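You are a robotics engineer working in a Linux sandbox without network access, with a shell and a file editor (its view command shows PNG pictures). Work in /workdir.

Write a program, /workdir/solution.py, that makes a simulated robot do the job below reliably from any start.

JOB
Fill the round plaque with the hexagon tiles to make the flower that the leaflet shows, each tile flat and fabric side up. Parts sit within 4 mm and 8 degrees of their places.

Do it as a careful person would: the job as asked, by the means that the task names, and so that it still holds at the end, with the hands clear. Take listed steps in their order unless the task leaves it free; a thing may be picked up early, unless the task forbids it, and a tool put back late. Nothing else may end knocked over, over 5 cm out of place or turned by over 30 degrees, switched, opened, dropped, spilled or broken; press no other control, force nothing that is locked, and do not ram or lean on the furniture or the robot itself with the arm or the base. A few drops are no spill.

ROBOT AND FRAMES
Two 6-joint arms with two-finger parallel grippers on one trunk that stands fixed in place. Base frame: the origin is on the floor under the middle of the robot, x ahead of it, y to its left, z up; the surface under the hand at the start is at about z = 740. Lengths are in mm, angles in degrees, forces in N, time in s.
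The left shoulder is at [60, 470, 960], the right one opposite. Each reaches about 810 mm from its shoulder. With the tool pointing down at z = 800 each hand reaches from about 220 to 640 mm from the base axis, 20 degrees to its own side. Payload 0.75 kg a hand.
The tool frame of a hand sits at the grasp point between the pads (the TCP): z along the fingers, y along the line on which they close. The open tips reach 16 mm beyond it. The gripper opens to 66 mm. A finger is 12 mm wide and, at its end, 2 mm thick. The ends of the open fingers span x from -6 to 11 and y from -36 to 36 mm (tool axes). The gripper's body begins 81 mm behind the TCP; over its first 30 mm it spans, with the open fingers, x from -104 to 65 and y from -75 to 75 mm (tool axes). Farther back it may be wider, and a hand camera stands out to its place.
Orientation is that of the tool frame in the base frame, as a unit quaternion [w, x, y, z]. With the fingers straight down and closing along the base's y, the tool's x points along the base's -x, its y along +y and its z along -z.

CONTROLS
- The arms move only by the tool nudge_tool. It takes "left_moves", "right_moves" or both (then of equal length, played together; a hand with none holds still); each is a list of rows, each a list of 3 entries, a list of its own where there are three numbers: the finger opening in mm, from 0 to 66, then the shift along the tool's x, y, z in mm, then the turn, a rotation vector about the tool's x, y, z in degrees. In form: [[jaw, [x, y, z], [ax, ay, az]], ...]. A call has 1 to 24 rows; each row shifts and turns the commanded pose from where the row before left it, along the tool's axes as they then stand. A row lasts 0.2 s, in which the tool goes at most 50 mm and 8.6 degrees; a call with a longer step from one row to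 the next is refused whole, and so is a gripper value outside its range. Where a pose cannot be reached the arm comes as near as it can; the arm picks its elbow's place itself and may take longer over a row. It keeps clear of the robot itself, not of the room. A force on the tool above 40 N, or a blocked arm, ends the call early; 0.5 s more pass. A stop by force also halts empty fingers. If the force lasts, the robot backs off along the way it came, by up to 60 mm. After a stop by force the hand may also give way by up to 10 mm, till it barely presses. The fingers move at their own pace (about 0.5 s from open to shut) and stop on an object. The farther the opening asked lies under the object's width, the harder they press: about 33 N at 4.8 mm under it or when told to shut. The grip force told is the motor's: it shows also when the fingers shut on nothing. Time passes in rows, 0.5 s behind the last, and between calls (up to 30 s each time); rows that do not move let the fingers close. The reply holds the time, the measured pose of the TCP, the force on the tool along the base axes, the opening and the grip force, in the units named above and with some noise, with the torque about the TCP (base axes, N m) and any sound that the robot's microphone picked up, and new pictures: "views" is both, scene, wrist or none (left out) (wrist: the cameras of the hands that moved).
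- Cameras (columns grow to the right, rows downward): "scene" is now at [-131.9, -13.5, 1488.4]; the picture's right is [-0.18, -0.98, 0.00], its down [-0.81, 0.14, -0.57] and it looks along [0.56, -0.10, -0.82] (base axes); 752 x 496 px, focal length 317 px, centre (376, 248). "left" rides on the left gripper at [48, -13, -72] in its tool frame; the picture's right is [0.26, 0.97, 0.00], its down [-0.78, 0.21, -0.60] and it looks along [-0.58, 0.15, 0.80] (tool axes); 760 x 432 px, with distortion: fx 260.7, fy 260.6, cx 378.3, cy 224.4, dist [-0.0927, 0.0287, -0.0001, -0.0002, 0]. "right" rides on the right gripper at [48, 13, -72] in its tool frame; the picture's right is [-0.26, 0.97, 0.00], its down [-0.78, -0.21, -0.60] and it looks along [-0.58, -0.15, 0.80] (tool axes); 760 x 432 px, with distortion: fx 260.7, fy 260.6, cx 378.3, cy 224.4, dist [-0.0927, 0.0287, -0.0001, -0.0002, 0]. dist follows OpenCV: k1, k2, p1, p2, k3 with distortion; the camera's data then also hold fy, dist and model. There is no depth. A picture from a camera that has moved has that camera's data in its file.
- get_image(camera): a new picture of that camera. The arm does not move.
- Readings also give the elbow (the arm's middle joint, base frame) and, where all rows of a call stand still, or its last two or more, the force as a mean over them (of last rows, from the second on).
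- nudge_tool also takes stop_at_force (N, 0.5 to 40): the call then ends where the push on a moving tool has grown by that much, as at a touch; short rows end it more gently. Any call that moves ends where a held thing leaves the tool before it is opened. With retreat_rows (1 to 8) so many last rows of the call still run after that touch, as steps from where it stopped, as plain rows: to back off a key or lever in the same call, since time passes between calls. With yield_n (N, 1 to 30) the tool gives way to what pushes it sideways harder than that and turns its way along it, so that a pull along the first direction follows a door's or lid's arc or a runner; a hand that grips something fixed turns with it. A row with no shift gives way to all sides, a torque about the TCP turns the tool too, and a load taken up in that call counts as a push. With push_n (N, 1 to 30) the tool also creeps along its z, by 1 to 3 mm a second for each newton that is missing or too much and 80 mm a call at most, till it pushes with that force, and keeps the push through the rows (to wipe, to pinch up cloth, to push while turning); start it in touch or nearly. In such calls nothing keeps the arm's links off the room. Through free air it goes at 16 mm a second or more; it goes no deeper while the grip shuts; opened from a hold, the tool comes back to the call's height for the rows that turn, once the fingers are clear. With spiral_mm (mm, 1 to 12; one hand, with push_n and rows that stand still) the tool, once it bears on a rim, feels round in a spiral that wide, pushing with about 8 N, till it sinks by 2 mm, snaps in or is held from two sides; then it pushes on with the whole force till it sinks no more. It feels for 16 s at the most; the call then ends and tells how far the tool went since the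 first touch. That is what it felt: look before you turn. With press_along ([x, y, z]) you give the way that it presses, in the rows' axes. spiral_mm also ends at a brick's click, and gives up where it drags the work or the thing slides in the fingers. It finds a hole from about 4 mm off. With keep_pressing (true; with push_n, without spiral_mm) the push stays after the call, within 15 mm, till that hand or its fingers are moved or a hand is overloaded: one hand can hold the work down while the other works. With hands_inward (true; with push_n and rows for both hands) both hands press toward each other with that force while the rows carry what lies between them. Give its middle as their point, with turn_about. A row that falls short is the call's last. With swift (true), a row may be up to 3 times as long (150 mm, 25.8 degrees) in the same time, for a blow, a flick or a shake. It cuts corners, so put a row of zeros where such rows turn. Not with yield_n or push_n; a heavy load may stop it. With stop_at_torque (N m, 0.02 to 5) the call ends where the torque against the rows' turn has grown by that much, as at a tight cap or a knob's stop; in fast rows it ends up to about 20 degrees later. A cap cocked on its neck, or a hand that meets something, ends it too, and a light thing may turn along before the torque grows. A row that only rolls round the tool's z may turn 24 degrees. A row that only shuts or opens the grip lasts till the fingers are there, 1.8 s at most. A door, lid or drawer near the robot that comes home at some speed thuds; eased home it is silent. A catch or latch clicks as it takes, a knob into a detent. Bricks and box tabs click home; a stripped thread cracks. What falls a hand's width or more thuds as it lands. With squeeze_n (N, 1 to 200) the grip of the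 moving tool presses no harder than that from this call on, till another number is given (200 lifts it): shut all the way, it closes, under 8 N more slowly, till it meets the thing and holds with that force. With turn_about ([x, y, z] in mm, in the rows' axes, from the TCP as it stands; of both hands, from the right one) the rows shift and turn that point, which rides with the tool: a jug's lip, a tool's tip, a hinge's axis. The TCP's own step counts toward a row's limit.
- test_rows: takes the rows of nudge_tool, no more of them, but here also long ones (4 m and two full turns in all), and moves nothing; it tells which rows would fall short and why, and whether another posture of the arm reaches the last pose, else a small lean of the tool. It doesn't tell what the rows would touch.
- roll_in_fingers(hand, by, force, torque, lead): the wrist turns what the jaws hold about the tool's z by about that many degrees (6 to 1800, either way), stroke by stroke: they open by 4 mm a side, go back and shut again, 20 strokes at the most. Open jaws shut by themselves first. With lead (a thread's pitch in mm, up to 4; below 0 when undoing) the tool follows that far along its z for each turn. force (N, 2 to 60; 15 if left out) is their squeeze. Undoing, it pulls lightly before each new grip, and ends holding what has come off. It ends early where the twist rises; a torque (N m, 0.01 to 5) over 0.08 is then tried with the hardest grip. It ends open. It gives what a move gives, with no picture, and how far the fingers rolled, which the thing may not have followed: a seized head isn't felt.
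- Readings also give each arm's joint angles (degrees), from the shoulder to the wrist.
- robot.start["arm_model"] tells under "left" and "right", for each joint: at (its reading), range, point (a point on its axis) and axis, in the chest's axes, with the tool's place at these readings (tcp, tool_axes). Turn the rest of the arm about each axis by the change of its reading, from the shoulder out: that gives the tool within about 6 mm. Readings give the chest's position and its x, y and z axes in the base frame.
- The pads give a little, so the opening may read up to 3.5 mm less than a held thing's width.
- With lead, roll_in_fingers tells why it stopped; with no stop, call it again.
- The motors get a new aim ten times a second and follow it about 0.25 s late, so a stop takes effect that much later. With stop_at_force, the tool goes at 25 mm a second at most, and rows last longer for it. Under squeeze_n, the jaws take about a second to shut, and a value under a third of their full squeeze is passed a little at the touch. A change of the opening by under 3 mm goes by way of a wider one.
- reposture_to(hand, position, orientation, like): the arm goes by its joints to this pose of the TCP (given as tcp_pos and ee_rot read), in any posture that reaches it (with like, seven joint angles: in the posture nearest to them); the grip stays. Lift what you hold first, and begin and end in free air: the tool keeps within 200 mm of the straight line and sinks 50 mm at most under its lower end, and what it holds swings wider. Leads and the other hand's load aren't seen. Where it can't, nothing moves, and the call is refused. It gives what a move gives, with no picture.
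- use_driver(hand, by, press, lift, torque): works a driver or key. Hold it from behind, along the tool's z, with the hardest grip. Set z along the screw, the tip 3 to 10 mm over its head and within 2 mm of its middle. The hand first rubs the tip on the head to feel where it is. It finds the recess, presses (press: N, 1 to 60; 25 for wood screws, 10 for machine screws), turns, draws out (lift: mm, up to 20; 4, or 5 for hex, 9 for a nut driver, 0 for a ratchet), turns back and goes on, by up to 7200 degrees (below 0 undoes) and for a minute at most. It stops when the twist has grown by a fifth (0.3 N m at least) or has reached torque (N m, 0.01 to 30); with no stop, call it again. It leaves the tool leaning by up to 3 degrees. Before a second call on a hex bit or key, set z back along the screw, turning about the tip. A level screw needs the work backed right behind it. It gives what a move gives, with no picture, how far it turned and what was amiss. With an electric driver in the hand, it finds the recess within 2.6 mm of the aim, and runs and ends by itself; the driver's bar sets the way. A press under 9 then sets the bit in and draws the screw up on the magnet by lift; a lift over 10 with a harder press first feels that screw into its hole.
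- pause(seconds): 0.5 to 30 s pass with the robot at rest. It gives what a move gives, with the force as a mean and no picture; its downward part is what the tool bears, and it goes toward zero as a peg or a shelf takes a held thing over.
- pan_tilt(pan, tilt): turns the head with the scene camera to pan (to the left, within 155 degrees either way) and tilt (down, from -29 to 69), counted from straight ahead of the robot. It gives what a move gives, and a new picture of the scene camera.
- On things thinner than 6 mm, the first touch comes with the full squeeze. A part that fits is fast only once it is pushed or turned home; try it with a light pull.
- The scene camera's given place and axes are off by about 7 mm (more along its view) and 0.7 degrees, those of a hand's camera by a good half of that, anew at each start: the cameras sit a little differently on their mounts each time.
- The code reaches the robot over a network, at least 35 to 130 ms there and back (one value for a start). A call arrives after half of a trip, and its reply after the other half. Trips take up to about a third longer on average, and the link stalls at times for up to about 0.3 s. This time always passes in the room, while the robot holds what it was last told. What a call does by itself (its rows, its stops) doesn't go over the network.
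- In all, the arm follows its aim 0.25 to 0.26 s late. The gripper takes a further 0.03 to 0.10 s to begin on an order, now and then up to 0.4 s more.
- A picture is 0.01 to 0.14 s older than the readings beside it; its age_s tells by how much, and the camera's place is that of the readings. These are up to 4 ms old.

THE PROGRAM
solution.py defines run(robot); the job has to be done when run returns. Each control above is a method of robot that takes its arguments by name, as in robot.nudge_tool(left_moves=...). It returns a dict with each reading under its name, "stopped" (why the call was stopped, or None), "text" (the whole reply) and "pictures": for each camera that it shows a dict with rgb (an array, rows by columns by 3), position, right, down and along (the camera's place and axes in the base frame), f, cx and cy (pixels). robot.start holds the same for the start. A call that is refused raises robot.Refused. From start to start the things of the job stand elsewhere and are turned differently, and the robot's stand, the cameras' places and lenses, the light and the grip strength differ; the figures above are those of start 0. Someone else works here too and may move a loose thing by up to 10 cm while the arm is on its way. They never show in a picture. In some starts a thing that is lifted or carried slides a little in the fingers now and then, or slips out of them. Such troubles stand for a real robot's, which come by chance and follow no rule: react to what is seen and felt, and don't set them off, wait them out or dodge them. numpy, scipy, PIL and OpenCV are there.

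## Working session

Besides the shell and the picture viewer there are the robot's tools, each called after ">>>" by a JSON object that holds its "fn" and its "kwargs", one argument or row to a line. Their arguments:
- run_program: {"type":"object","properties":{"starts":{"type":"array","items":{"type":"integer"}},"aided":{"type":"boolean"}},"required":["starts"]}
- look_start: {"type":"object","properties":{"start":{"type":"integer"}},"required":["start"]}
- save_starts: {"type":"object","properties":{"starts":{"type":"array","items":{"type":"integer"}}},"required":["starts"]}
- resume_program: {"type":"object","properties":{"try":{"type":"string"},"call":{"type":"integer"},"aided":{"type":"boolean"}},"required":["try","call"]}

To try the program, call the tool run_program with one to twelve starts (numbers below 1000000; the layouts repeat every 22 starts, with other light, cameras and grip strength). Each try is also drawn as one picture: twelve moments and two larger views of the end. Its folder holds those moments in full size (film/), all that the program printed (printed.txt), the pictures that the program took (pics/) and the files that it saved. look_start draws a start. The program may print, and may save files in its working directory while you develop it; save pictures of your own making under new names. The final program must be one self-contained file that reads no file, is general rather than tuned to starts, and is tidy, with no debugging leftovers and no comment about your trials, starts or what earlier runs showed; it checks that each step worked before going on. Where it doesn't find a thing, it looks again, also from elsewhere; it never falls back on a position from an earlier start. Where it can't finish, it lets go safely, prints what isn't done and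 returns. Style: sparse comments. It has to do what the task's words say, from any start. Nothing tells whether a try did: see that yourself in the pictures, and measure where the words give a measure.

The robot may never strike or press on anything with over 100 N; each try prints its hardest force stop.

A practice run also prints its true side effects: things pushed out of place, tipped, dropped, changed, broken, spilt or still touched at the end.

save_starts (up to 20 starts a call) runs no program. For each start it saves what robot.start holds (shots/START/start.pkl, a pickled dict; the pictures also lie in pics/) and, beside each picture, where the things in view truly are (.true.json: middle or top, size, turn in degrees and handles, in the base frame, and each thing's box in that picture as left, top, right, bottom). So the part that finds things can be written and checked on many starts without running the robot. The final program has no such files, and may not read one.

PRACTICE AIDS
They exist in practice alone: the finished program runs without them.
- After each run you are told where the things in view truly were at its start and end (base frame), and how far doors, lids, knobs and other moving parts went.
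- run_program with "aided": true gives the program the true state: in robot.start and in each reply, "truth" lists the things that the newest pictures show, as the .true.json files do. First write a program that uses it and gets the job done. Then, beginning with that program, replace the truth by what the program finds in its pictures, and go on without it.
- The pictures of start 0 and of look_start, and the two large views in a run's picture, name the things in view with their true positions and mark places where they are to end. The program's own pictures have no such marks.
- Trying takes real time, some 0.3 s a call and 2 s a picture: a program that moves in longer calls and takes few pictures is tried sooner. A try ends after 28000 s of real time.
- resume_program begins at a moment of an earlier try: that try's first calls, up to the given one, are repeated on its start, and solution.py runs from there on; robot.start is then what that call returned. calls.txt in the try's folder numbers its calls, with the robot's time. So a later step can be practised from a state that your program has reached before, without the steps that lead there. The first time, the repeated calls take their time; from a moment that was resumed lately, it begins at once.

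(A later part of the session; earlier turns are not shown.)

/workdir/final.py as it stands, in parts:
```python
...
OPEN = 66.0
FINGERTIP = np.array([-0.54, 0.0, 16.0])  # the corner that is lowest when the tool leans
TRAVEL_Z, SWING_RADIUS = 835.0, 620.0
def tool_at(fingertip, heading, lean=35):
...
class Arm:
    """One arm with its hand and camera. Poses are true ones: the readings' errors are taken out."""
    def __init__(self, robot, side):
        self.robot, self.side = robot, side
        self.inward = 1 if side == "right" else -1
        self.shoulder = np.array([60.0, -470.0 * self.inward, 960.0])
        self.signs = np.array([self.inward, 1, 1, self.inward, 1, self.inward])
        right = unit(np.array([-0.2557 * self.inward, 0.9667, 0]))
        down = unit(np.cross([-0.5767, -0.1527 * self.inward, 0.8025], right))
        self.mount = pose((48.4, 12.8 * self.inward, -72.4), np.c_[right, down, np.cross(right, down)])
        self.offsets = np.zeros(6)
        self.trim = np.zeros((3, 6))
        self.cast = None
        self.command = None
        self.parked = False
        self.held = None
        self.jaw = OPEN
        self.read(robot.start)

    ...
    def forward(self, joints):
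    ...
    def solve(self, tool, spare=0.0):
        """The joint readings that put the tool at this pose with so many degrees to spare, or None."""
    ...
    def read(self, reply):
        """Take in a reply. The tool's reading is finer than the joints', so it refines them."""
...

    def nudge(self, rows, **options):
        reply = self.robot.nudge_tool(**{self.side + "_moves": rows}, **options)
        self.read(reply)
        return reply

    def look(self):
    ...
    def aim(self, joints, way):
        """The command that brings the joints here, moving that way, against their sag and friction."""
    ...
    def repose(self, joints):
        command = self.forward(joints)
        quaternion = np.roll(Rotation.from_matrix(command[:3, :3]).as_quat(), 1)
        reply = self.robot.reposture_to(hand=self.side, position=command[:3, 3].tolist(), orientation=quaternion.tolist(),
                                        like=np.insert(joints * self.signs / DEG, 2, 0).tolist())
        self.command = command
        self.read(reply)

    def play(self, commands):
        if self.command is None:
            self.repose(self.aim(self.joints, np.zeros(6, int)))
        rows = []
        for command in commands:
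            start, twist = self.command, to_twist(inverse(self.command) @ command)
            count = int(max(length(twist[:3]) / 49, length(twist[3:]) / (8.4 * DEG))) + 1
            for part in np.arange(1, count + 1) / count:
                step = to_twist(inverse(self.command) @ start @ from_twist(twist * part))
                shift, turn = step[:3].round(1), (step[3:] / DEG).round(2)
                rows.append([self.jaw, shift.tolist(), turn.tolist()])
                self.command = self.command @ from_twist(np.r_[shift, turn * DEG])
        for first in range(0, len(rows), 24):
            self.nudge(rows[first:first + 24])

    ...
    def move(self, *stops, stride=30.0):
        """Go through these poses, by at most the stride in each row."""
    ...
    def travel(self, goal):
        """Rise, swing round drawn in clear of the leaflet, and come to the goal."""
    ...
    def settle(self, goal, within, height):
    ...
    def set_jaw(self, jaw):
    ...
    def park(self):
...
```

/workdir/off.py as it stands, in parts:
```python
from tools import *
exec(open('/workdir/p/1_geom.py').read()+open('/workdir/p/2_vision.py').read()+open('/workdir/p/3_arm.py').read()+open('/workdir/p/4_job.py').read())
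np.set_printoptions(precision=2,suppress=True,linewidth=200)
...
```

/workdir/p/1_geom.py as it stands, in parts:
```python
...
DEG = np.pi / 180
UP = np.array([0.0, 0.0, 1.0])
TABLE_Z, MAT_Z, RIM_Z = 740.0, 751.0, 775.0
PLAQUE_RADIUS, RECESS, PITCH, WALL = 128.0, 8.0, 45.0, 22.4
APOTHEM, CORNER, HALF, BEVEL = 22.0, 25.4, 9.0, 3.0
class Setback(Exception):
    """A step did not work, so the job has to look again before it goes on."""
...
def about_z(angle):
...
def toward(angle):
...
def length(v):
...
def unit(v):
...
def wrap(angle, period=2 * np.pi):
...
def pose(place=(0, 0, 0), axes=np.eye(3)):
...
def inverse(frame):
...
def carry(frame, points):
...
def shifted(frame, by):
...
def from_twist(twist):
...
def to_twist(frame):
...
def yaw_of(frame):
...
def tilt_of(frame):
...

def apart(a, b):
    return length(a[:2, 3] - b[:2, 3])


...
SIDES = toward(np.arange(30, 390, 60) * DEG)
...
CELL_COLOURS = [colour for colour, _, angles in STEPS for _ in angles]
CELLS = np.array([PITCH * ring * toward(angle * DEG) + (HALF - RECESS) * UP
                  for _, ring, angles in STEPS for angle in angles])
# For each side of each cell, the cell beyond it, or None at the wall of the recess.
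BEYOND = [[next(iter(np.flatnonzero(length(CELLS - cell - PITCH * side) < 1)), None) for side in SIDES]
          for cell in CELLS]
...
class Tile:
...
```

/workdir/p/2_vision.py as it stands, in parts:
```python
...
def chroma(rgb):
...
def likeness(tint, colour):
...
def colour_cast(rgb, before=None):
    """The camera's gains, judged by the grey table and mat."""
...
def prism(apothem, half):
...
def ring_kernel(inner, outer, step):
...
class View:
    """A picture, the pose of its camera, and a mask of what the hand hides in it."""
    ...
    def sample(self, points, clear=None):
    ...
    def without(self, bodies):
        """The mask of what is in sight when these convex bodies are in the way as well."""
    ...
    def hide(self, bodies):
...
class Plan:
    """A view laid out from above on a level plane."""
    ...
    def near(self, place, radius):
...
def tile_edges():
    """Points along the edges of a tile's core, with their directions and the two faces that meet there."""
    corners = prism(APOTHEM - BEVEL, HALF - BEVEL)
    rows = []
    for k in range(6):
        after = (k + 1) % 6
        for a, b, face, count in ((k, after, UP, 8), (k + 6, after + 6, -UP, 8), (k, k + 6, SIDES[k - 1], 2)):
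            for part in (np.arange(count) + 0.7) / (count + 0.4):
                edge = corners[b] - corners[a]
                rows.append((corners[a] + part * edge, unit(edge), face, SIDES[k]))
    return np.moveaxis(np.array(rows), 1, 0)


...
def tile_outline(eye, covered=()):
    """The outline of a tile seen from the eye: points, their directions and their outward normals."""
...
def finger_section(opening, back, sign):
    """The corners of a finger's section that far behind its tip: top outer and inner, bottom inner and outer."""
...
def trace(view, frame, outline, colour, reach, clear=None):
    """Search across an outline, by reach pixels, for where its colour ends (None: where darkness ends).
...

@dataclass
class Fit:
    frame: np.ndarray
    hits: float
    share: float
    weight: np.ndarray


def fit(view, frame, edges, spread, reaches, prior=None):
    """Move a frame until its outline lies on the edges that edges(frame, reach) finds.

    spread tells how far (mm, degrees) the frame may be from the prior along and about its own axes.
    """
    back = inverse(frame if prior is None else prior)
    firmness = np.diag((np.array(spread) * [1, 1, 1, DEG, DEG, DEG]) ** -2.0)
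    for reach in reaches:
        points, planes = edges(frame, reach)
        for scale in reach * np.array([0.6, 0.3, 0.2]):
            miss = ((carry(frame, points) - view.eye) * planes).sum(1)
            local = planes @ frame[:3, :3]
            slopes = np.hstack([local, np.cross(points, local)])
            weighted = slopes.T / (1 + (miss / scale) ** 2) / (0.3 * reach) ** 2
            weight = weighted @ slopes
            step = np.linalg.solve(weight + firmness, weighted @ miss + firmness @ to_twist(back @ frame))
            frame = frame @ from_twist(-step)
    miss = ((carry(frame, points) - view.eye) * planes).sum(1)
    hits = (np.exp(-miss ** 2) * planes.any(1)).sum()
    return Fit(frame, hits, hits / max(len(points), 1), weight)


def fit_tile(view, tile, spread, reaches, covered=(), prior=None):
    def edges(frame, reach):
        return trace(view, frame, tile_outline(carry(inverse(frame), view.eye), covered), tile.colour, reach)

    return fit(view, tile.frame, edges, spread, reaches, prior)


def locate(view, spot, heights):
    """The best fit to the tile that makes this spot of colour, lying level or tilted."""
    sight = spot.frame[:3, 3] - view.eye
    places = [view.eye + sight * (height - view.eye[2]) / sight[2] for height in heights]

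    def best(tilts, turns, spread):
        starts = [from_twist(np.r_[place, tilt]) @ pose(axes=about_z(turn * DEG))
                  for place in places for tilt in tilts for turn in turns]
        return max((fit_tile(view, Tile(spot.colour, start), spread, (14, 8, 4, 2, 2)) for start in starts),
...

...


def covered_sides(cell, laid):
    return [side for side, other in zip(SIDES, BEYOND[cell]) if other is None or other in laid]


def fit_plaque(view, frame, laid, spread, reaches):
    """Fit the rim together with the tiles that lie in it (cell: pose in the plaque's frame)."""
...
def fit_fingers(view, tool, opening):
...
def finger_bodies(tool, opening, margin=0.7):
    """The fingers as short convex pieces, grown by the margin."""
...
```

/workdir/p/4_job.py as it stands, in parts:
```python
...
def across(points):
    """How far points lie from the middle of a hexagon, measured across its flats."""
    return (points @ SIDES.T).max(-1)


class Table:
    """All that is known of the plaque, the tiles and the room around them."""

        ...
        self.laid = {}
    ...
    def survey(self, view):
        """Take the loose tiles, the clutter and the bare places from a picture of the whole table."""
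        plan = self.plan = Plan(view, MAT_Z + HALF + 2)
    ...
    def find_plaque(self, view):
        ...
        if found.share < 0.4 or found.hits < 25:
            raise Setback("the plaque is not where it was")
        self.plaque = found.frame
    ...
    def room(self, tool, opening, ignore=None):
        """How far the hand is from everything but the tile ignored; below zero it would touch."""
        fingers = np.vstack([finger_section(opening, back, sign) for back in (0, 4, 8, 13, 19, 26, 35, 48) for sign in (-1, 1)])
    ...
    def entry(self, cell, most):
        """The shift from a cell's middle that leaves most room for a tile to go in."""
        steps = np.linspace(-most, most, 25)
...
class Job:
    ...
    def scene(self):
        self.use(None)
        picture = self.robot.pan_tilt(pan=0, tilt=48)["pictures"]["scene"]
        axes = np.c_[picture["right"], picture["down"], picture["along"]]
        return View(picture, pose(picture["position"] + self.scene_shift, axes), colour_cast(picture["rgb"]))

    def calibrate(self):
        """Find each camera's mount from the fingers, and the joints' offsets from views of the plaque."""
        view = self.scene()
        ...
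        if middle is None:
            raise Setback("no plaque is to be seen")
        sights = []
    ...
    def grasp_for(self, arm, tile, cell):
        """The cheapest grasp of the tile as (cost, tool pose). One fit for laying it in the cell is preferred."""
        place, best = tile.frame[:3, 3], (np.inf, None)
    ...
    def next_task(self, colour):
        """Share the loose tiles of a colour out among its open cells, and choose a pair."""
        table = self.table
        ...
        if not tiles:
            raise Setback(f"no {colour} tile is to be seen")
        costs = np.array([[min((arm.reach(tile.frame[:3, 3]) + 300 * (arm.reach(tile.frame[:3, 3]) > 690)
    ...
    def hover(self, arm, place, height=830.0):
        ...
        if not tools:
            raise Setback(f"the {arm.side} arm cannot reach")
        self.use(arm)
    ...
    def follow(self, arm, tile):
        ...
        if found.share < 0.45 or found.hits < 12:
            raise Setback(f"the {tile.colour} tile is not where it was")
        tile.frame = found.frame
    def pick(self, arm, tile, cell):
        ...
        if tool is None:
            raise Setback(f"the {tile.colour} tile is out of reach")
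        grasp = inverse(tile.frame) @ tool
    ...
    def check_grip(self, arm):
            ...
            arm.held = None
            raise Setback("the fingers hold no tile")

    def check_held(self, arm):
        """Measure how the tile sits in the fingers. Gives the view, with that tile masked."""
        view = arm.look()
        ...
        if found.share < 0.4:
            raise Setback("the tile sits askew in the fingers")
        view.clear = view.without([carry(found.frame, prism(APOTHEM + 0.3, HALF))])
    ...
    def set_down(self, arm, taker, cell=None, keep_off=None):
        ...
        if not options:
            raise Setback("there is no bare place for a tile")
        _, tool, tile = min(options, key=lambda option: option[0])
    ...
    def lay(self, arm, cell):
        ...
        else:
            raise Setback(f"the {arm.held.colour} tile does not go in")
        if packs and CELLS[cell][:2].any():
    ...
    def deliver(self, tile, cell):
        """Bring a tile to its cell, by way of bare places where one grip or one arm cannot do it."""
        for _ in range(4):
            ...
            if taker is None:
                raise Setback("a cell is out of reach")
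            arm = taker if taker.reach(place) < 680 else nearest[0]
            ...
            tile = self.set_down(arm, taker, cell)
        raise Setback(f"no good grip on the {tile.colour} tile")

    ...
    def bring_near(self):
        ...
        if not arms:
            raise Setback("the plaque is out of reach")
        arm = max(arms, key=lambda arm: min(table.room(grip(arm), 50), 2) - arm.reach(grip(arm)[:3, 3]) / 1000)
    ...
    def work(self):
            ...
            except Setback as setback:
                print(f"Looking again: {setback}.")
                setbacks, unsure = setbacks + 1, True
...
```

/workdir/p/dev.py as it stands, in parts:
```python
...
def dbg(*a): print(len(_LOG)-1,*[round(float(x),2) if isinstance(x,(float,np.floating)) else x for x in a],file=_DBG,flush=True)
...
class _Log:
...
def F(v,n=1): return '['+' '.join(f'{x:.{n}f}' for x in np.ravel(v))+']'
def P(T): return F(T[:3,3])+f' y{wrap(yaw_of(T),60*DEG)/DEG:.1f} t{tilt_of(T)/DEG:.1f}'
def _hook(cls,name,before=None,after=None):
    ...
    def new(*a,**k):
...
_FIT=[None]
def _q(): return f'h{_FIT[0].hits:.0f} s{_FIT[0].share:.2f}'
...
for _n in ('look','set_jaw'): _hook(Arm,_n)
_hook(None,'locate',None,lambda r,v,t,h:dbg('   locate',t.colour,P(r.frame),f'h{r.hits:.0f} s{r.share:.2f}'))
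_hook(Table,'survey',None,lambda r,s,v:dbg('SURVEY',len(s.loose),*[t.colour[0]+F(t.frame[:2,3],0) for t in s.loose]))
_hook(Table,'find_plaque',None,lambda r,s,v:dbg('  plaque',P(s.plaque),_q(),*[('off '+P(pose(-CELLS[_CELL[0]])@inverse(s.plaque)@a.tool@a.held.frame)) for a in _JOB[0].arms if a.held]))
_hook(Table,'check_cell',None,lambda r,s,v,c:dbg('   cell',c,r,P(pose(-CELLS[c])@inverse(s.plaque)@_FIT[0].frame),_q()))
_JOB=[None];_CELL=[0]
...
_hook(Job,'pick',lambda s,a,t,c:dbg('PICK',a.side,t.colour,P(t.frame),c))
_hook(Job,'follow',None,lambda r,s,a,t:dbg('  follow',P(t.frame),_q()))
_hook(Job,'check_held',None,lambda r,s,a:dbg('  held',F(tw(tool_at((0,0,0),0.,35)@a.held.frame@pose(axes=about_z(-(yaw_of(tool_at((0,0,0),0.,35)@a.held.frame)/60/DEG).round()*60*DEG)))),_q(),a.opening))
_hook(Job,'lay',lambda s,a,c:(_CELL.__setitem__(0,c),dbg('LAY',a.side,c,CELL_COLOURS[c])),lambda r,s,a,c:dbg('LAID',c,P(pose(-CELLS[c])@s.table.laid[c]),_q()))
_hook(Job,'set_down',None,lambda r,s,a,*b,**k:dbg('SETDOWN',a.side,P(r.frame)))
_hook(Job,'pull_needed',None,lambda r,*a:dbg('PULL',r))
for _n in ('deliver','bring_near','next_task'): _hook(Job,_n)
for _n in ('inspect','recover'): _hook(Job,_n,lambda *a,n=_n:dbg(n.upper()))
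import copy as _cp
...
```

```bash
cd /workdir && python - <<'E'
s=open('p/2_vision.py').read()
a=s.index("def locate("); b=s.index("def covered_sides")
s=s[:a]+'''def locate(view, spot, heights, side_view=None):
    """The best fit to the tile that makes this spot of colour. A second view from the side settles its tilt."""
    sight = spot.frame[:3, 3] - view.eye
    places = [view.eye + sight * (height - view.eye[2]) / sight[2] for height in heights]

    def refined(start, tilt):
        found = fit_tile(view, spot.colour, start, (10, 10, 8, tilt, tilt, 15), (14, 8, 4, 2, 2))
        if side_view is None:
            return found
        other = fit_tile(side_view, spot.colour, found.frame, (4, 4, 3, tilt, tilt, 3), (10, 5, 3, 2))
        start = pose(found.frame[:3, 3], other.frame[:3, :3])
        found = fit_tile(view, spot.colour, start, (3, 3, 3, 0.5, 0.5, 2), (4, 2))
        return Fit(found.frame, found.hits, (found.share + other.share) / 2)

    def best(tilts, turns, tilt):
        return max((refined(from_twist(np.r_[place, axis]) @ pose(axes=about_z(turn * DEG)), tilt)
                    for place in places for axis in tilts for turn in turns),
                   key=lambda found: found.share * min(found.hits, 15))

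    level, tilted = best([np.zeros(3)], (0, 20, 40), 0.5), best(18 * DEG * SIDES, (0, 30), 10)
    return tilted if tilted.share > level.share + 0.05 else level


'''+s[b:]
a=s.index("@dataclass\nclass Fit"); b=s.index("def locate(")
s=s[:a]+'''@dataclass
class Fit:
    frame: np.ndarray
    hits: float
    share: float


def fit(view, frame, edges, spread, reaches):
    """Move a frame until its outline lies on the edges that edges(frame, reach) finds.

    spread tells how far (mm, degrees) the frame may be off along and about its own axes.
    """
    back = inverse(frame)
    firmness = np.diag((np.array(spread) * [1, 1, 1, DEG, DEG, DEG]) ** -2.0)
    for reach in reaches:
        points, planes = edges(frame, reach)
        for scale in reach * np.array([0.6, 0.3, 0.2]):
            miss = ((carry(frame, points) - view.eye) * planes).sum(1)
            local = planes @ frame[:3, :3]
            slopes = np.hstack([local, np.cross(points, local)])
            weighted = slopes.T / (1 + (miss / scale) ** 2) / (0.3 * reach) ** 2
            step = np.linalg.solve(weighted @ slopes + firmness, weighted @ miss + firmness @ to_twist(back @ frame))
            frame = frame @ from_twist(-step)
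    miss = ((carry(frame, points) - view.eye) * planes).sum(1)
    hits = (np.exp(-miss ** 2) * planes.any(1)).sum()
    return Fit(frame, hits, hits / max(len(points), 1))


def fit_tile(view, colour, frame, spread, reaches, covered=()):
    def edges(frame, reach):
        return trace(view, frame, tile_outline(carry(inverse(frame), view.eye), covered), colour, reach)

    return fit(view, frame, edges, spread, reaches)


'''+s[b:]
open('p/2_vision.py','w').write(s)

s=open('p/3_arm.py').read()
s=s.replace('''            self.command = None
            raise Setback(f"the {self.side} arm was stopped ({reply.get('stopped') or 'out of reach'})")
''','''            self.command = self.forward(self.joints)
            raise Setback((reply.get("stopped") or f"the {self.side} arm fell short").split(";")[0])
''')
s=s.replace('''    def nudge(self, rows, **options):
        reply = self.robot.nudge_tool(**{self.side + "_moves": rows}, **options)
        self.read(reply)
        return reply
''','''    def call(self, control, **arguments):
        try:
            return control(**arguments)
        except self.robot.Refused as refusal:
            self.command = self.forward(self.joints)
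            raise Setback(f"a move was refused ({refusal})") from refusal

    def nudge(self, rows, **options):
        reply = self.call(self.robot.nudge_tool, **{self.side + "_moves": rows}, **options)
        self.read(reply)
        return reply
''')
s=s.replace('''        reply = self.robot.reposture_to(hand=self.side, position=command[:3, 3].tolist(), orientation=quaternion.tolist(),
                                        like=np.insert(joints * self.signs / DEG, 2, 0).tolist())
''','''        reply = self.call(self.robot.reposture_to, hand=self.side, position=command[:3, 3].tolist(),
                          orientation=quaternion.tolist(), like=np.insert(joints * self.signs / DEG, 2, 0).tolist())
''')
s=s.replace('''        if self.command is None:
            self.repose(self.aim(self.joints, np.zeros(6, int)))
        rows = []''','''        rows = []''')
open('p/3_arm.py','w').write(s)
E
cat > p/4_table.py <<'E'
# ---------------------------------------------------------------- what is where

HAND_BODY = np.array([(x, y, z) for x, width in ((-104, 24), (-75, 24), (-40, 75), (0, 75), (30, 75), (65, 35))
                      for y in np.linspace(-width, width, 5) for z in ((-96, -125) if x < -90 else (-81, -111))])
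RIM_CELLS = np.unique([(cell + PITCH * side).round(1) for cell, beyond in zip(CELLS, BEYOND)
                       for side, other in zip(SIDES, beyond) if other is None], axis=0)


def across(points):
    """How far points lie from the middle of a hexagon, measured across its flats."""
    return (points @ SIDES.T).max(-1)


def finger_points(opening, backs):
    return np.vstack([finger_section(opening, back, sign) for back in backs for sign in (-1, 1)])


def shows_no(view, colour, place, radius):
    """True if the place is in full sight and has nothing of that colour."""
    rgb, clear = view.sample(place + np.arange(0, radius, 6)[:, None, None] * SIDES)
    return clear.all() and likeness(chroma(rgb), colour).mean() < 0.05


class Table:
    """All that is known of the plaque, the tiles and the room around them."""

    def __init__(self):
        self.plaque = None
        self.laid = {}
        self.loose = []
        self.false_leads = []
        self.plan = self.clutter = self.bare = None

    def seat(self, cell):
        return self.plaque @ self.laid.get(cell, pose(CELLS[cell]))

    def on_plaque(self, tile):
        return apart(tile.frame, self.plaque) < PLAQUE_RADIUS + 10

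    def open_cells(self, colour=None):
        return [cell for cell, own in enumerate(CELL_COLOURS) if cell not in self.laid and colour in (None, own)]

    def survey(self, view):
        """Take the loose tiles, the clutter and the bare places from a picture of the whole table."""
        middle = Plan(view, RIM_Z - 4).plaque()
        if middle is not None and apart(pose(middle), self.plaque) > 15:
            self.plaque = pose((*middle[:2], RIM_Z), self.plaque[:3, :3])
        plan = self.plan = Plan(view, MAT_Z + HALF + 2)
        bright = plan.rgb.max(-1)
        plain = (abs(plan.tint) < 0.17) & (bright > 0.35 * np.median(bright)) & plan.seen
        known = plan.near(self.plaque[:3, 3], PLAQUE_RADIUS + 28)
        around = cv2.filter2D(np.float32(plain | known), -1, ring_kernel(36, 52, plan.step))
        spots = [(strength + around[plan.index(tile.frame[:3, 3])]
                  - 0.3 * sum(apart(tile.frame, lead) < 40 for lead in self.false_leads), tile)
                 for strength, tile in plan.spots(0.2)]
        self.loose = []
        for strength, tile in sorted(spots, key=lambda spot: -spot[0]):
            count = sum(other.colour == tile.colour for other in self.loose)
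            if strength > 0.95 and count < len(self.open_cells(tile.colour)) and not self.on_plaque(tile):
                self.loose.append(tile)
                known |= plan.near(tile.frame[:3, 3], 44)
        things = cv2.morphologyEx(np.uint8(~plain & ~known), cv2.MORPH_OPEN, np.ones((5, 5)))
        things = cv2.morphologyEx(things, cv2.MORPH_CLOSE, np.ones((9, 35)))
        self.clutter = cv2.distanceTransform(1 - things, cv2.DIST_L2, 5) * plan.step
        smooth, disc = cv2.blur(bright, (3, 3)), np.uint8(ring_kernel(0, 42, plan.step) > 0)
        self.bare = (cv2.erode(smooth * plain, disc) > 0.85 * cv2.dilate(smooth, disc)) & (self.clutter > 90)

    def find_plaque(self, view):
        start = pose((*self.plaque[:2, 3], RIM_Z), about_z(yaw_of(self.plaque)))
        found = fit_plaque(view, start, self.laid, (8, 8, 3, 0.5, 0.5, 4), (12, 6, 3, 2))
        middle = Plan(view, RIM_Z, 4.0).plaque() if found.share < 0.55 else None
        for turn in () if middle is None else (0, -10, 10, -20, 20, -30, 30):
            start = pose(middle, about_z(yaw_of(self.plaque) + turn * DEG))
            other = fit_plaque(view, start, self.laid, (20, 20, 3, 0.5, 0.5, 8), (25, 15, 8, 4, 2, 2))
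            found = other if other.hits > found.hits + 3 else found
        if found.share < 0.4 or found.hits < 25:
            raise Setback("the plaque is not where it was")
        self.plaque = found.frame

    def check_cell(self, view, cell):
        """Note how the tile lies in this cell. True if it is seen to lie flat on the floor there."""
        colour, covered = CELL_COLOURS[cell], covered_sides(cell, self.laid)
        free = fit_tile(view, colour, self.seat(cell), (3, 3, 3, 3, 3, 4), (10, 6, 3, 2), covered)
        if free.share < 0.55 or free.hits < 20:
            return False
        seat = inverse(self.plaque @ pose(CELLS[cell])) @ free.frame
        vague = max(length(view.eye - free.frame[:3, 3]) / 135, 1) ** 2
        amiss = max(length(seat[:2, 3]) / 8, seat[2, 3] / (2.2 * vague),
                    tilt_of(seat) / (8 * DEG), abs(yaw_of(seat)) / (8 * DEG))
        if amiss < 1:
            start = self.plaque @ pose(CELLS[cell] + seat[:3, 3] * [1, 1, 0], about_z(yaw_of(seat)))
            flat = fit_tile(view, colour, start, (2, 2, 0.02, 0.02, 0.02, 2), (4, 2), covered)
            self.laid[cell] = inverse(self.plaque) @ flat.frame
        elif amiss > 1.6 and free.share > 0.7 and free.hits > 32:
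            self.laid.pop(cell, None)
        return amiss < 1

    def notice(self, view, middle, radius):
        """Bring what is known of the tiles about a place up to date. Gives the loose ones seen."""
        seen = []
        for _, spot in Plan(view, MAT_Z + HALF + 4, 2.0, middle[:2], (radius + 60,) * 2).spots(0.25):
            if apart(spot.frame, pose(middle)) > radius:
                continue
            sight = unit(spot.frame[:3, 3] - view.eye)
            if any(CELL_COLOURS[cell] == spot.colour
                   and length(np.cross(self.seat(cell)[:3, 3] + 6 * UP - view.eye, sight)) < 10 for cell in self.laid):
                continue
            heights = [MAT_Z + 6] * (apart(spot.frame, self.plaque) > PLAQUE_RADIUS)
            heights += [RIM_Z + 2, RIM_Z + 16] * (apart(spot.frame, self.plaque) < PLAQUE_RADIUS + 30)
            found = locate(view, spot, heights)
            if found.share > 0.5 and found.hits > 20:
                seen.append(Tile(spot.colour, found.frame))
        self.loose = seen + [tile for tile in self.loose if not shows_no(view, tile.colour, tile.frame[:3, 3], 31)
                             and not any(new.colour == tile.colour and apart(new.frame, tile.frame) < 35 for new in seen)]
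        return seen

    def review(self, view):
        """Go over all cells in a view of the plaque, and note the tiles that lie loose on it."""
        self.find_plaque(view)
        doubtful = [cell for cell in range(len(CELLS)) if not self.check_cell(view, cell)]
        self.notice(view, self.plaque[:3, 3], PLAQUE_RADIUS + 40)
        for cell in doubtful:
            seat = self.seat(cell)
            buried = any(apart(tile.frame, seat) < 45 and tile.frame[2, 3] > seat[2, 3] + 6 for tile in self.loose)
            if not buried and shows_no(view, CELL_COLOURS[cell], seat[:3, 3] + HALF * UP, 7):
                self.laid.pop(cell, None)
            for tile in self.loose:
                off = tile.frame[:3, 3] - seat[:3, 3]
                if tile.colour == CELL_COLOURS[cell] and 8 < length(off) < 35 and off[2] < 4:
                    self.laid.pop(cell, None)
        self.loose = [tile for tile in self.loose
                      if all(length(tile.frame[:3, 3] - self.seat(cell)[:3, 3]) > 14 for cell in self.laid)]

    def room(self, tool, opening, ignore=None):
        """How far the hand is from everything but the tile ignored; below zero it would touch."""
        fingers = finger_points(opening, (0, 4, 8, 13, 19, 26, 35, 48))
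        points = carry(tool, np.vstack([fingers, HAND_BODY]))
        body = np.arange(len(points)) >= len(fingers)
        local = carry(inverse(self.plaque), points)
        outside = length(local[:, :2]) - PLAQUE_RADIUS
        inside = np.where(outside < -12, across(local[:, None] - RIM_CELLS).min(1) - (PITCH - WALL), -np.inf)
        gaps = [np.max([outside, inside, local[:, 2]], 0), np.maximum(outside, local[:, 2] + RECESS),
                np.where(body, points[:, 2] - MAT_Z, np.inf),
                np.where(points[:, 2] < 900, (self.clutter[self.plan.index(points)] - 25) / 4 + 4, np.inf)]
        for frame in [tile.frame for tile in self.loose if tile is not ignore] + [self.seat(cell) for cell in self.laid]:
            if apart(frame, tool) < 200:
                local = carry(inverse(frame), points)
                gaps.append(np.maximum(across(local) - APOTHEM, abs(local[:, 2]) - HALF))
        return (np.min(gaps, 0) - 4 * body).min()

    def entry(self, cell, most):
        """The shift from a cell's middle that leaves most room for a tile to go in."""
        steps = np.linspace(-most, most, 25)
        shifts = np.array([(x, y, 0) for x in steps for y in steps if np.hypot(x, y) <= most])
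        crowding = 0.02 * length(shifts)
        for side, other in zip(SIDES, BEYOND[cell]):
            if other is None:
                crowding += np.exp(2 * (shifts @ side - (WALL - APOTHEM)))
            elif other in self.laid:
                gap = (self.laid[other][:3, 3] - CELLS[cell]) @ side - 2 * APOTHEM
                crowding += np.exp(2 * (shifts @ side - gap))
        return shifts[crowding.argmin()]

    def jutting(self):
        """The cells whose tiles stand out into an open cell farther in."""
        def juts(cell):
            inner = [other for other in BEYOND[cell] if other is not None and RADII[other] < RADII[cell] - 20]
            return (inner and not any(other in self.laid for other in inner)
                    and length(self.laid[cell][:2, 3]) < RADII[cell] - 1.6)

        return list(filter(juts, self.laid))


E
sed -i 's|^# For each side of each cell|RADII = length(CELLS[:, :2])\n&|' p/1_geom.py
rm p/4_job.py
cat > p/5_job.py <<'E'
# ---------------------------------------------------------------- the job

SHUT, EASED, READY = 38.0, 52.0, 58.0
GRIP_DEPTH = 7.5


class Job:
    def __init__(self, robot):
        self.robot = robot
        self.arms = [Arm(robot, "left"), Arm(robot, "right")]
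        self.table = Table()
        self.scene_shift = np.zeros(3)
        self.pulled = np.zeros(3)
        self.setbacks = 0
        self.chance = np.random.default_rng(0)

    def use(self, arm):
        for other in self.arms:
            if other is not arm:
                other.park()

    def nearest(self, frame):
        return sorted(self.arms, key=lambda arm: arm.reach(frame[:3, 3]))

    # ------------------------------------------------------------ looking

    def scene(self):
        self.use(None)
        picture = self.robot.pan_tilt(pan=(0, 8, -8)[self.setbacks // 3 % 3], tilt=48)["pictures"]["scene"]
        axes = np.c_[picture["right"], picture["down"], picture["along"]]
        return View(picture, pose(picture["position"] + self.scene_shift, axes), colour_cast(picture["rgb"]))

    def hover(self, arm, place, height, short=15.0):
        """Take a picture from so far short of a place, or from as near as is safe."""
        bearing = arm.bearing(place)
        over = (*(arm.shoulder + np.clip(arm.reach(place) - short, 340, 660) * toward(bearing))[:2], height)
        asides = np.roll((35, 25, 50, 15), -(self.setbacks // 2))
        tools = [tool_at(over, bearing + aside * DEG * arm.inward) for aside in asides]
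        tools = [tool for tool in tools if arm.solve(tool, 2) is not None]
        if not tools:
            raise Setback(f"the {arm.side} arm cannot reach")
        self.use(arm)
        arm.jaw = OPEN
        arm.travel(max(tools, key=lambda tool: min(self.table.room(tool, OPEN), 3)))
        return arm.look()

    def calibrate(self):
        """Find each camera's mount from the fingers, and the joints' offsets from views of the plaque."""
        middle = Plan(self.scene(), RIM_Z - 4).plaque()
        if middle is None:
            raise Setback("no plaque is to be seen")
        sights = []
        for index, arm in enumerate(self.arms):
            self.use(arm)
            mounts, far = [], min(arm.reach(middle), 670)
            for reach, swing, aside, height in ((far - 10, 0, 25, 880), (far - 80, 3, 60, 850),
                                                (far - 80, -3, 20, 850), (far + 10, 0, 20, 825)):
                bearing = arm.bearing(middle) + swing * DEG * arm.inward
                over = arm.shoulder + (reach - 5 * self.setbacks) * toward(bearing)
                arm.travel(tool_at((*over[:2], height), bearing + aside * DEG * arm.inward))
                view = arm.look()
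                fingers = fit_fingers(view, arm.tool, arm.opening)
                if fingers.share > 0.7 - 0.04 * self.setbacks:
                    mounts.append(to_twist(inverse(fingers.frame) @ arm.tool))
                    view.hide(finger_bodies(fingers.frame, arm.opening))
                starts = [place for place in (Plan(view, RIM_Z, 4.0).plaque(), middle) if place is not None]
                found = max((fit_plaque(view, pose(place, about_z(turn * DEG)), {}, (30, 30, 20, 6, 6, 8),
                                        (25, 15, 8, 4, 2, 2)) for place in starts for turn in (0, -15, 15, 30)),
                            key=lambda found: found.hits)
                if found.share > 0.6 and found.hits > 60:
                    sights.append((index, arm.joints, inverse(view.frame) @ found.frame))
            if not mounts or sum(sight[0] == index for sight in sights) < 2:
                raise Setback(f"the {arm.side} camera does not show the plaque and the fingers well")
            arm.mount = from_twist(np.median(mounts, axis=0)) @ arm.mount

        def plaque(guess):
            return pose((*guess[:2], RIM_Z), about_z(wrap(guess[2], 60) * DEG))

        def misses(guess):
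            offsets, twists = guess[3:].reshape(2, 6), []
            for index, joints, sight in sights:
                arm = self.arms[index]
                seen = inverse(plaque(guess)) @ arm.forward(joints + offsets[index] * DEG) @ arm.mount @ sight
                twists.append(to_twist(squared(seen)) / np.repeat([0.5, 0.2 * DEG], 3))
            return np.r_[np.ravel(twists), (offsets / [1, 0.6, 0.6, 3, 2, 3]).ravel()]

        result = least_squares(misses, np.r_[middle[:2], np.zeros(13)], loss="soft_l1", f_scale=3)
        if abs(result.fun).max() > 14:
            raise Setback("the views of the plaque do not agree")
        for arm, offsets in zip(self.arms, result.x[3:].reshape(2, 6)):
            arm.offsets = offsets * DEG
        self.scene_shift[:2] += result.x[:2] - middle[:2]
        view = self.scene()
        self.table.plaque = plaque(result.x)
        self.table.survey(view)

    def inspect(self):
        for arm in sorted(self.arms, key=lambda arm: arm.parked):
            self.table.review(self.hover(arm, self.table.plaque[:3, 3], 850, 30))

    def search(self, colour):
        """Look over the table with the hand cameras until a tile of this colour shows."""
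        for arm in self.arms:
            for bearing, reach in ((55, 480), (30, 660), (25, 430), (0, 660), (-5, 430)):
                if any(tile.colour == colour for tile in self.table.loose):
                    return
                place = arm.shoulder + reach * toward(bearing * DEG * arm.inward)
                self.table.notice(self.hover(arm, place, 880, 50), place, 180)

    # ------------------------------------------------------------ planning

    def laying_pose(self, held, cell, turn, shift):
        return self.table.plaque @ pose(CELLS[cell] + shift, about_z(turn)) @ inverse(held)

    def turns_for(self, arm, held, cell, spare):
        """The turns with which the arm can lay a tile held like this, with so much of its reach to spare."""
        own = yaw_of(tool_at((0, 0, 0), 0.0) @ held)
        for turn in np.array([60, 120, 0]) * DEG * arm.inward + own - wrap(own, 60 * DEG):
            tool = self.laying_pose(held, cell, turn, 0)
            farther = shifted(tool, spare * toward(arm.bearing(tool[:3, 3])))
            if all(arm.solve(other, spare / 2) is not None for other in (farther, shifted(tool, 45 * UP))):
                yield turn

    def serves(self, arm, cell, spare=9.0):
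        held = inverse(tool_at((HALF - GRIP_DEPTH) * UP, 0.0, 40))
        return bool(list(self.turns_for(arm, held, cell, spare)))

    def fit_to_lay(self, arm, held, cell, spare):
        if cell is None:
            return False
        square = squared(tool_at((0, 0, 0), 0.0, 36) @ held)
        return (max(tilt_of(square), abs(yaw_of(square))) < (13 - spare / 2) * DEG
                and carry(inverse(held), FINGERTIP)[2] > spare / 2 - 3.5
                and bool(list(self.turns_for(arm, held, cell, spare))))

    def grasp_for(self, arm, tile, cell, like=None):
        """The cheapest grasp of the tile as (cost, tool pose). One fit for laying it in the cell is preferred."""
        place, best = tile.frame[:3, 3], (np.inf, None)
        depth = GRIP_DEPTH + 4 * (self.setbacks > 1 and self.setbacks % 2 == 0)
        for turn in range(0, 360, 10):
            closing = tile.frame[:3, :3] @ toward((turn + 90) * DEG)
            heading = np.arctan2(-closing[0], closing[1])
            aside = wrap(heading - arm.bearing(place)) * arm.inward / DEG
            if not -5 < aside < 120:
                continue
            level = pose(place, np.c_[toward(heading), closing, np.cross(toward(heading), closing)])
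            least = {0: 0, 30: 14}.get(turn % 60, 20) + abs(aside - 40) / 30 + 10 * abs(closing[2])
            if like is None:
                least += self.chance.uniform(0, 3 * max(self.setbacks - 2, 0))
            else:
                least += (1 + 3 * self.setbacks) * (abs(like[:3, 1] @ closing) < 0.95)
            for lean, back, extra in ((35, 0, 0), (40, 0, 0.5), (28, 0, 1.5), (40, 4, 2), (44, 7, 4), (46, 12, 9)):
                cost = least + extra
                tool = level @ tool_at((-back * (turn % 60 == 0), 0, HALF - depth), 0.0, lean)
                if cost > best[0] or arm.solve(shifted(tool, 70 * UP), 1) is None:
                    continue
                joints = arm.solve(shifted(tool, 2 * toward(arm.bearing(place))), 1)
                if joints is None:
                    continue
                cost += max(18 - joints[4] / DEG, 0) / 3 + 4 * max(3 - self.table.room(tool, READY, tile), 0)
                if turn % 60 == 0 and not self.fit_to_lay(arm, inverse(tool) @ tile.frame, cell, 8):
                    cost += 8
                if cost < best[0]:
                    best = cost, tool
        return best

    def next_task(self, colour):
        """Share the loose tiles of a colour out among its open cells, and choose a pair."""
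        table = self.table
        self.search(colour)
        tiles, cells = [tile for tile in table.loose if tile.colour == colour], table.open_cells(colour)
        if not tiles:
            raise Setback(f"no {colour} tile is to be seen")

        def cost(tile, cell):
            if table.on_plaque(tile):
                return apart(tile.frame, table.seat(cell)) * 10 - 5000
            reach = min((arm.reach(tile.frame[:3, 3]) for arm in self.arms if self.serves(arm, cell)), default=2000)
            return reach + 300 * (reach > 680)

        costs = np.array([[cost(tile, cell) for cell in cells] for tile in tiles])
        row, column = min(zip(*linear_sum_assignment(costs)), key=lambda pair: costs[pair])
        return tiles[row], cells[column]

    # ------------------------------------------------------------ handling tiles

    def follow(self, tile, found):
        if found.share < 0.5 or found.hits < 12 or apart(found.frame, tile.frame) > 20:
            raise Setback(f"the {tile.colour} tile is not where it was")
        tile.frame = found.frame

    def pick(self, arm, tile, cell):
        table, place = self.table, tile.frame[:3, 3]

        def choose(like=None):
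            tool = self.grasp_for(arm, tile, cell, like)[1]
            if tool is None:
                raise Setback(f"the {tile.colour} tile is out of reach")
            return tool

        side_view = self.hover(arm, place, 825, (65, 40)[self.setbacks // 2 % 2])
        seen = [other for other in table.notice(side_view, place, 125) if other.colour == tile.colour]
        if not seen:
            table.false_leads.append(tile.frame)
            raise Setback(f"the {tile.colour} tile is not where it was")
        tile = min(seen, key=lambda other: apart(other.frame, pose(place)))
        tool = choose()
        arm.travel(shifted(tool, 35 * UP))
        self.follow(tile, locate(arm.look(), tile, [tile.frame[2, 3]], side_view))
        grasp = inverse(tile.frame) @ choose(tool)
        arm.jaw = min(2 * abs(prism(APOTHEM, HALF) @ grasp[:3, 1]).max() + READY - 2 * APOTHEM, OPEN)
        arm.move(shifted(tile.frame @ grasp, 30 * UP), shifted(tile.frame @ grasp, 2 * UP), stride=8)
        self.follow(tile, fit_tile(arm.look(), tile.colour, tile.frame, (4, 4, 3, 1, 1, 6), (10, 5, 3, 2)))
        arm.settle(tile.frame @ grasp, 1.5, 0.8)
        table.loose.remove(tile)
        arm.held = Tile(tile.colour, inverse(arm.tool) @ tile.frame)
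        arm.held.frame[1, 3] = 0
        arm.set_jaw(SHUT)
        self.check_grip(arm)
        arm.move(shifted(arm.tool, max(TRAVEL_Z - 10 - arm.tool[2, 3], 25) * UP), stride=15)
        self.check_held(arm)

    def check_grip(self, arm):
        if arm.opening < SHUT + 2:
            arm.held = None
            raise Setback("the fingers hold no tile")

    def check_held(self, arm, least=0.5):
        """Measure how the tile sits in the fingers. Gives the view, with that tile masked."""
        view = arm.look()
        self.check_grip(arm)
        colour, frame = arm.held.colour, arm.tool @ arm.held.frame
        found = fit_tile(view, colour, frame, (2, 2, 1.5, 1.5, 1.5, 3), (6, 3, 2))
        if found.share < 0.75:
            starts = [frame @ from_twist(np.r_[0, 0, 0, pitch * DEG * arm.held.frame[1, :3]]) @ pose(axes=about_z(turn * DEG))
                      for pitch in (0, -15, 15) for turn in (0, -20, 20)]
            slid = max((fit_tile(view, colour, start, (6, 6, 5, 8, 8, 8), (20, 12, 6, 3, 2)) for start in starts),
                       key=lambda other: other.share * min(other.hits, 20))
            found = slid if slid.share > found.share + 0.08 else found
        if found.share > 0.5:
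            arm.held.frame = inverse(arm.tool) @ found.frame
        if found.share < least:
            raise Setback("the tile sits askew in the fingers")
        view.clear = view.without([carry(arm.tool @ arm.held.frame, prism(APOTHEM + 0.3, HALF))])
        return view

    def bare_place(self, arm, taker, cell, keep_off):
        """Where the arm can put its tile so that the taker can pick it up well: (tool pose, tile)."""
        table, held = self.table, arm.held
        places = table.plan.points[::4, ::4][table.bare[::4, ::4]]
        cost = 0.2 * length(places - arm.tool[:3, 3]) + 3 * np.maximum(abs(taker.reach(places) - 530) - 80, 0)
        cost += 50 * np.maximum(arm.reach(places) - 670, 0) + 50 * np.maximum(320 - places[:, 0], 0)
        for frame in (table.plaque, *keep_off):
            cost += 50 * np.maximum(PLAQUE_RADIUS + 50 - length(places[:, :2] - frame[:2, 3]), 0)
        for tile in table.loose:
            cost += 50 * np.maximum(80 - length(places[:, :2] - tile.frame[:2, 3]), 0)
        lean = min(range(22, 43, 2), key=lambda lean: tilt_of(tool_at((0, 0, 0), 0.0, lean) @ held.frame))
        options = []
        for index in cost.argsort()[:40]:
            for aside in (35, 20, 50, 65):
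                tool = tool_at(places[index], arm.bearing(places[index]) + aside * DEG * arm.inward, lean)
                tool = shifted(tool, (TABLE_Z - carry(tool @ held.frame, prism(APOTHEM, HALF))[:, 2].min()) * UP)
                if arm.solve(tool, 6) is not None and arm.solve(shifted(tool, 80 * UP), 6) is not None:
                    tile = Tile(held.colour, pose(places[index], about_z(yaw_of(tool @ held.frame))))
                    awkward = min(self.grasp_for(taker, tile, cell)[0], 40) + 4 * max(3 - table.room(tool, READY), 0)
                    options.append((cost[index] / 20 + awkward, tool, tile))
            if len(options) > 12:
                break
        if not options:
            raise Setback("there is no bare place for a tile")
        return min(options, key=lambda option: option[0])[1:]

    def set_down(self, arm, taker, cell=None, keep_off=()):
        for _ in range(3):
            tool, tile = self.bare_place(arm, taker, cell, keep_off)
            arm.travel(shifted(tool, 60 * UP))
            self.table.notice(self.check_held(arm, 0), tile.frame[:3, 3], 80)
            if all(apart(other.frame, tile.frame) > 58 for other in self.table.loose):
                arm.move(shifted(tool, 16 * UP), stride=12)
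                arm.move(shifted(tool, 3 * UP), stride=4)
                self.release(arm, min(arm.opening + 14, OPEN))
                self.table.loose.append(tile)
                return tile
        raise Setback("there is no bare place for a tile")

    def release(self, arm, opening):
        arm.held = None
        arm.set_jaw(opening)
        arm.move(shifted(arm.tool, 35 * UP), stride=12)

    def lay(self, arm, cell):
        table = self.table
        inner = None not in BEYOND[cell]
        brink = 2 * HALF if any(other in table.laid for other in BEYOND[cell]) else RECESS

        def tool(shift, lift):
            return self.laying_pose(arm.held.frame, cell, turn, shift + lift * UP)

        def lowest(turn):
            """How near the floor the tile can get before the fingers meet the rim or a neighbour."""
            return next((lift for lift in np.arange(3, 13, 0.5)
                         if table.room(self.laying_pose(arm.held.frame, cell, turn, lift * UP), EASED) > 0.7), 13)

        def measure():
            view = self.check_held(arm)
            table.find_plaque(view)
            if not self.fit_to_lay(arm, arm.held.frame, cell, 0):
                raise Setback("the tile cannot be laid as it sits in the fingers")
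            return view

        turn = min(self.turns_for(arm, arm.held.frame, cell, 4), key=lambda turn: not inner and lowest(turn) > 5)
        arm.travel(tool(0, 40))
        view = measure()
        for other in BEYOND[cell]:
            if other in table.laid:
                table.check_cell(view, other)
        for attempt in range(6):
            low = lowest(turn)
            packs = inner or low <= 5
            entry = table.entry(cell, 2.5 if packs else 0.8) + 0.8 * (attempt > 1) * toward(2.1 * attempt)
            arm.move(tool(entry, brink + 4), stride=6)
            measure()
            arm.settle(tool(entry, brink + 2.5), 0.6, 1.5)
            arm.move(tool(entry, low), stride=3)
            measure()
            lift = (inverse(table.seat(cell)) @ arm.tool @ arm.held.frame)[2, 3]
            if lift < (RECESS - 2 if packs and not inner else 2 * HALF - 4.5):
                break
        else:
            raise Setback(f"the {arm.held.colour} tile does not go in")
        if not packs:
            arm.settle(tool(entry, low), 0.7, 2.0)
        elif RADII[cell]:
            arm.move(tool(unit(CELLS[cell] * [1, 1, 0]) * (2.2 if inner else 1.4), low), stride=1.5)
        self.release(arm, EASED)
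        self.confirm(arm, cell)

    def confirm(self, arm, cell):
        view = arm.look()
        self.table.laid.pop(cell, None)
        self.table.find_plaque(view)
        if not self.table.check_cell(view, cell):
            raise Setback(f"a {CELL_COLOURS[cell]} tile does not sit flat in its place")

    def deliver(self, tile, cell):
        """Bring a tile to its cell, by way of bare places where one grip or one arm cannot do it."""
        for _ in range(4):
            nearest = self.nearest(tile.frame)
            taker = next((arm for spare in (9, 5) for arm in nearest if self.serves(arm, cell, spare)), None)
            if taker is None:
                raise Setback("a cell is out of reach")
            arm = taker if taker.reach(tile.frame[:3, 3]) < 680 else nearest[0]
            self.pick(arm, tile, cell)
            if self.fit_to_lay(arm, arm.held.frame, cell, 4):
                return self.lay(arm, cell)
            tile = self.set_down(arm, taker, cell)
        raise Setback(f"no good grip on the {tile.colour} tile")

    def shove(self, edge, way, distance, depth):
        """Push an upper edge along with shut fingers that reach so deep below it, all in the plaque's frame."""
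        table, options = self.table, []
        for arm in self.arms:
            for aside in range(15, 80, 10):
                heading = arm.bearing(carry(table.plaque, edge)) + aside * DEG * arm.inward - yaw_of(table.plaque)
                tool = tool_at((0, 0, 0), heading)
                points = carry(tool, finger_points(0, np.arange(0, 20, 0.5)))
                points = points[points[:, 2] < depth]
                front = points[points @ way > (points @ way).max() - 0.5].mean(0)
                touch = shifted(tool, edge - front * [1, 1, 0] - depth * UP)
                path = [shifted(touch, by) for by in (40 * UP - 6 * way, -6 * way, distance * way, (distance - 4) * way)]
                if all(arm.solve(table.plaque @ stop, 3) is not None for stop in path):
                    cost = arm.parked - toward(heading) @ way + 4 * max(2 - table.room(table.plaque @ path[1], 0), 0)
                    options.append((cost, arm, path))
        if not options:
            raise Setback("what is to be pushed is out of reach")
        _, arm, (above, start, end, back) = min(options, key=lambda option: option[0])
        self.use(arm)
        arm.travel(table.plaque @ above)
        table.find_plaque(arm.look())
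        arm.set_jaw(0.0)
        arm.move(table.plaque @ shifted(above, -10 * UP), table.plaque @ shifted(start, 2 * UP), stride=8)
        arm.settle(table.plaque @ start, 1.5, 1.0)
        arm.move(table.plaque @ end, stride=3)
        arm.move(table.plaque @ back, table.plaque @ shifted(back, 40 * UP), stride=10)
        arm.set_jaw(OPEN)
        return arm

    def snug(self, cell):
        """Push a tile outward into its place."""
        way, seat = unit(CELLS[cell] * [1, 1, 0]), self.table.laid[cell][:3, 3]
        edge = seat - way * min(APOTHEM / across(way), CORNER - 1) + (HALF - 2) * UP
        self.confirm(self.shove(edge, way, RADII[cell] - seat @ way + 2, 7.0), cell)

    # ------------------------------------------------------------ the plaque

    def out_of_reach(self, spare):
        return sum(not any(self.serves(arm, cell, spare) for arm in self.arms) for cell in self.table.open_cells())

    def crowding(self, plaque):
        return [tile for tile in self.table.loose
                if apart(tile.frame, plaque) < min(PLAQUE_RADIUS + 42, apart(tile.frame, self.table.plaque))]

    def best_pull(self):
        """The least pull that brings all open cells well within reach: (corner cell to grip at, distance)."""
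        table, options = self.table, []
        plaque = table.plaque
        for corner in range(6):
            way = plaque[:3, :3] @ SIDES[corner] * [1, 1, 0]
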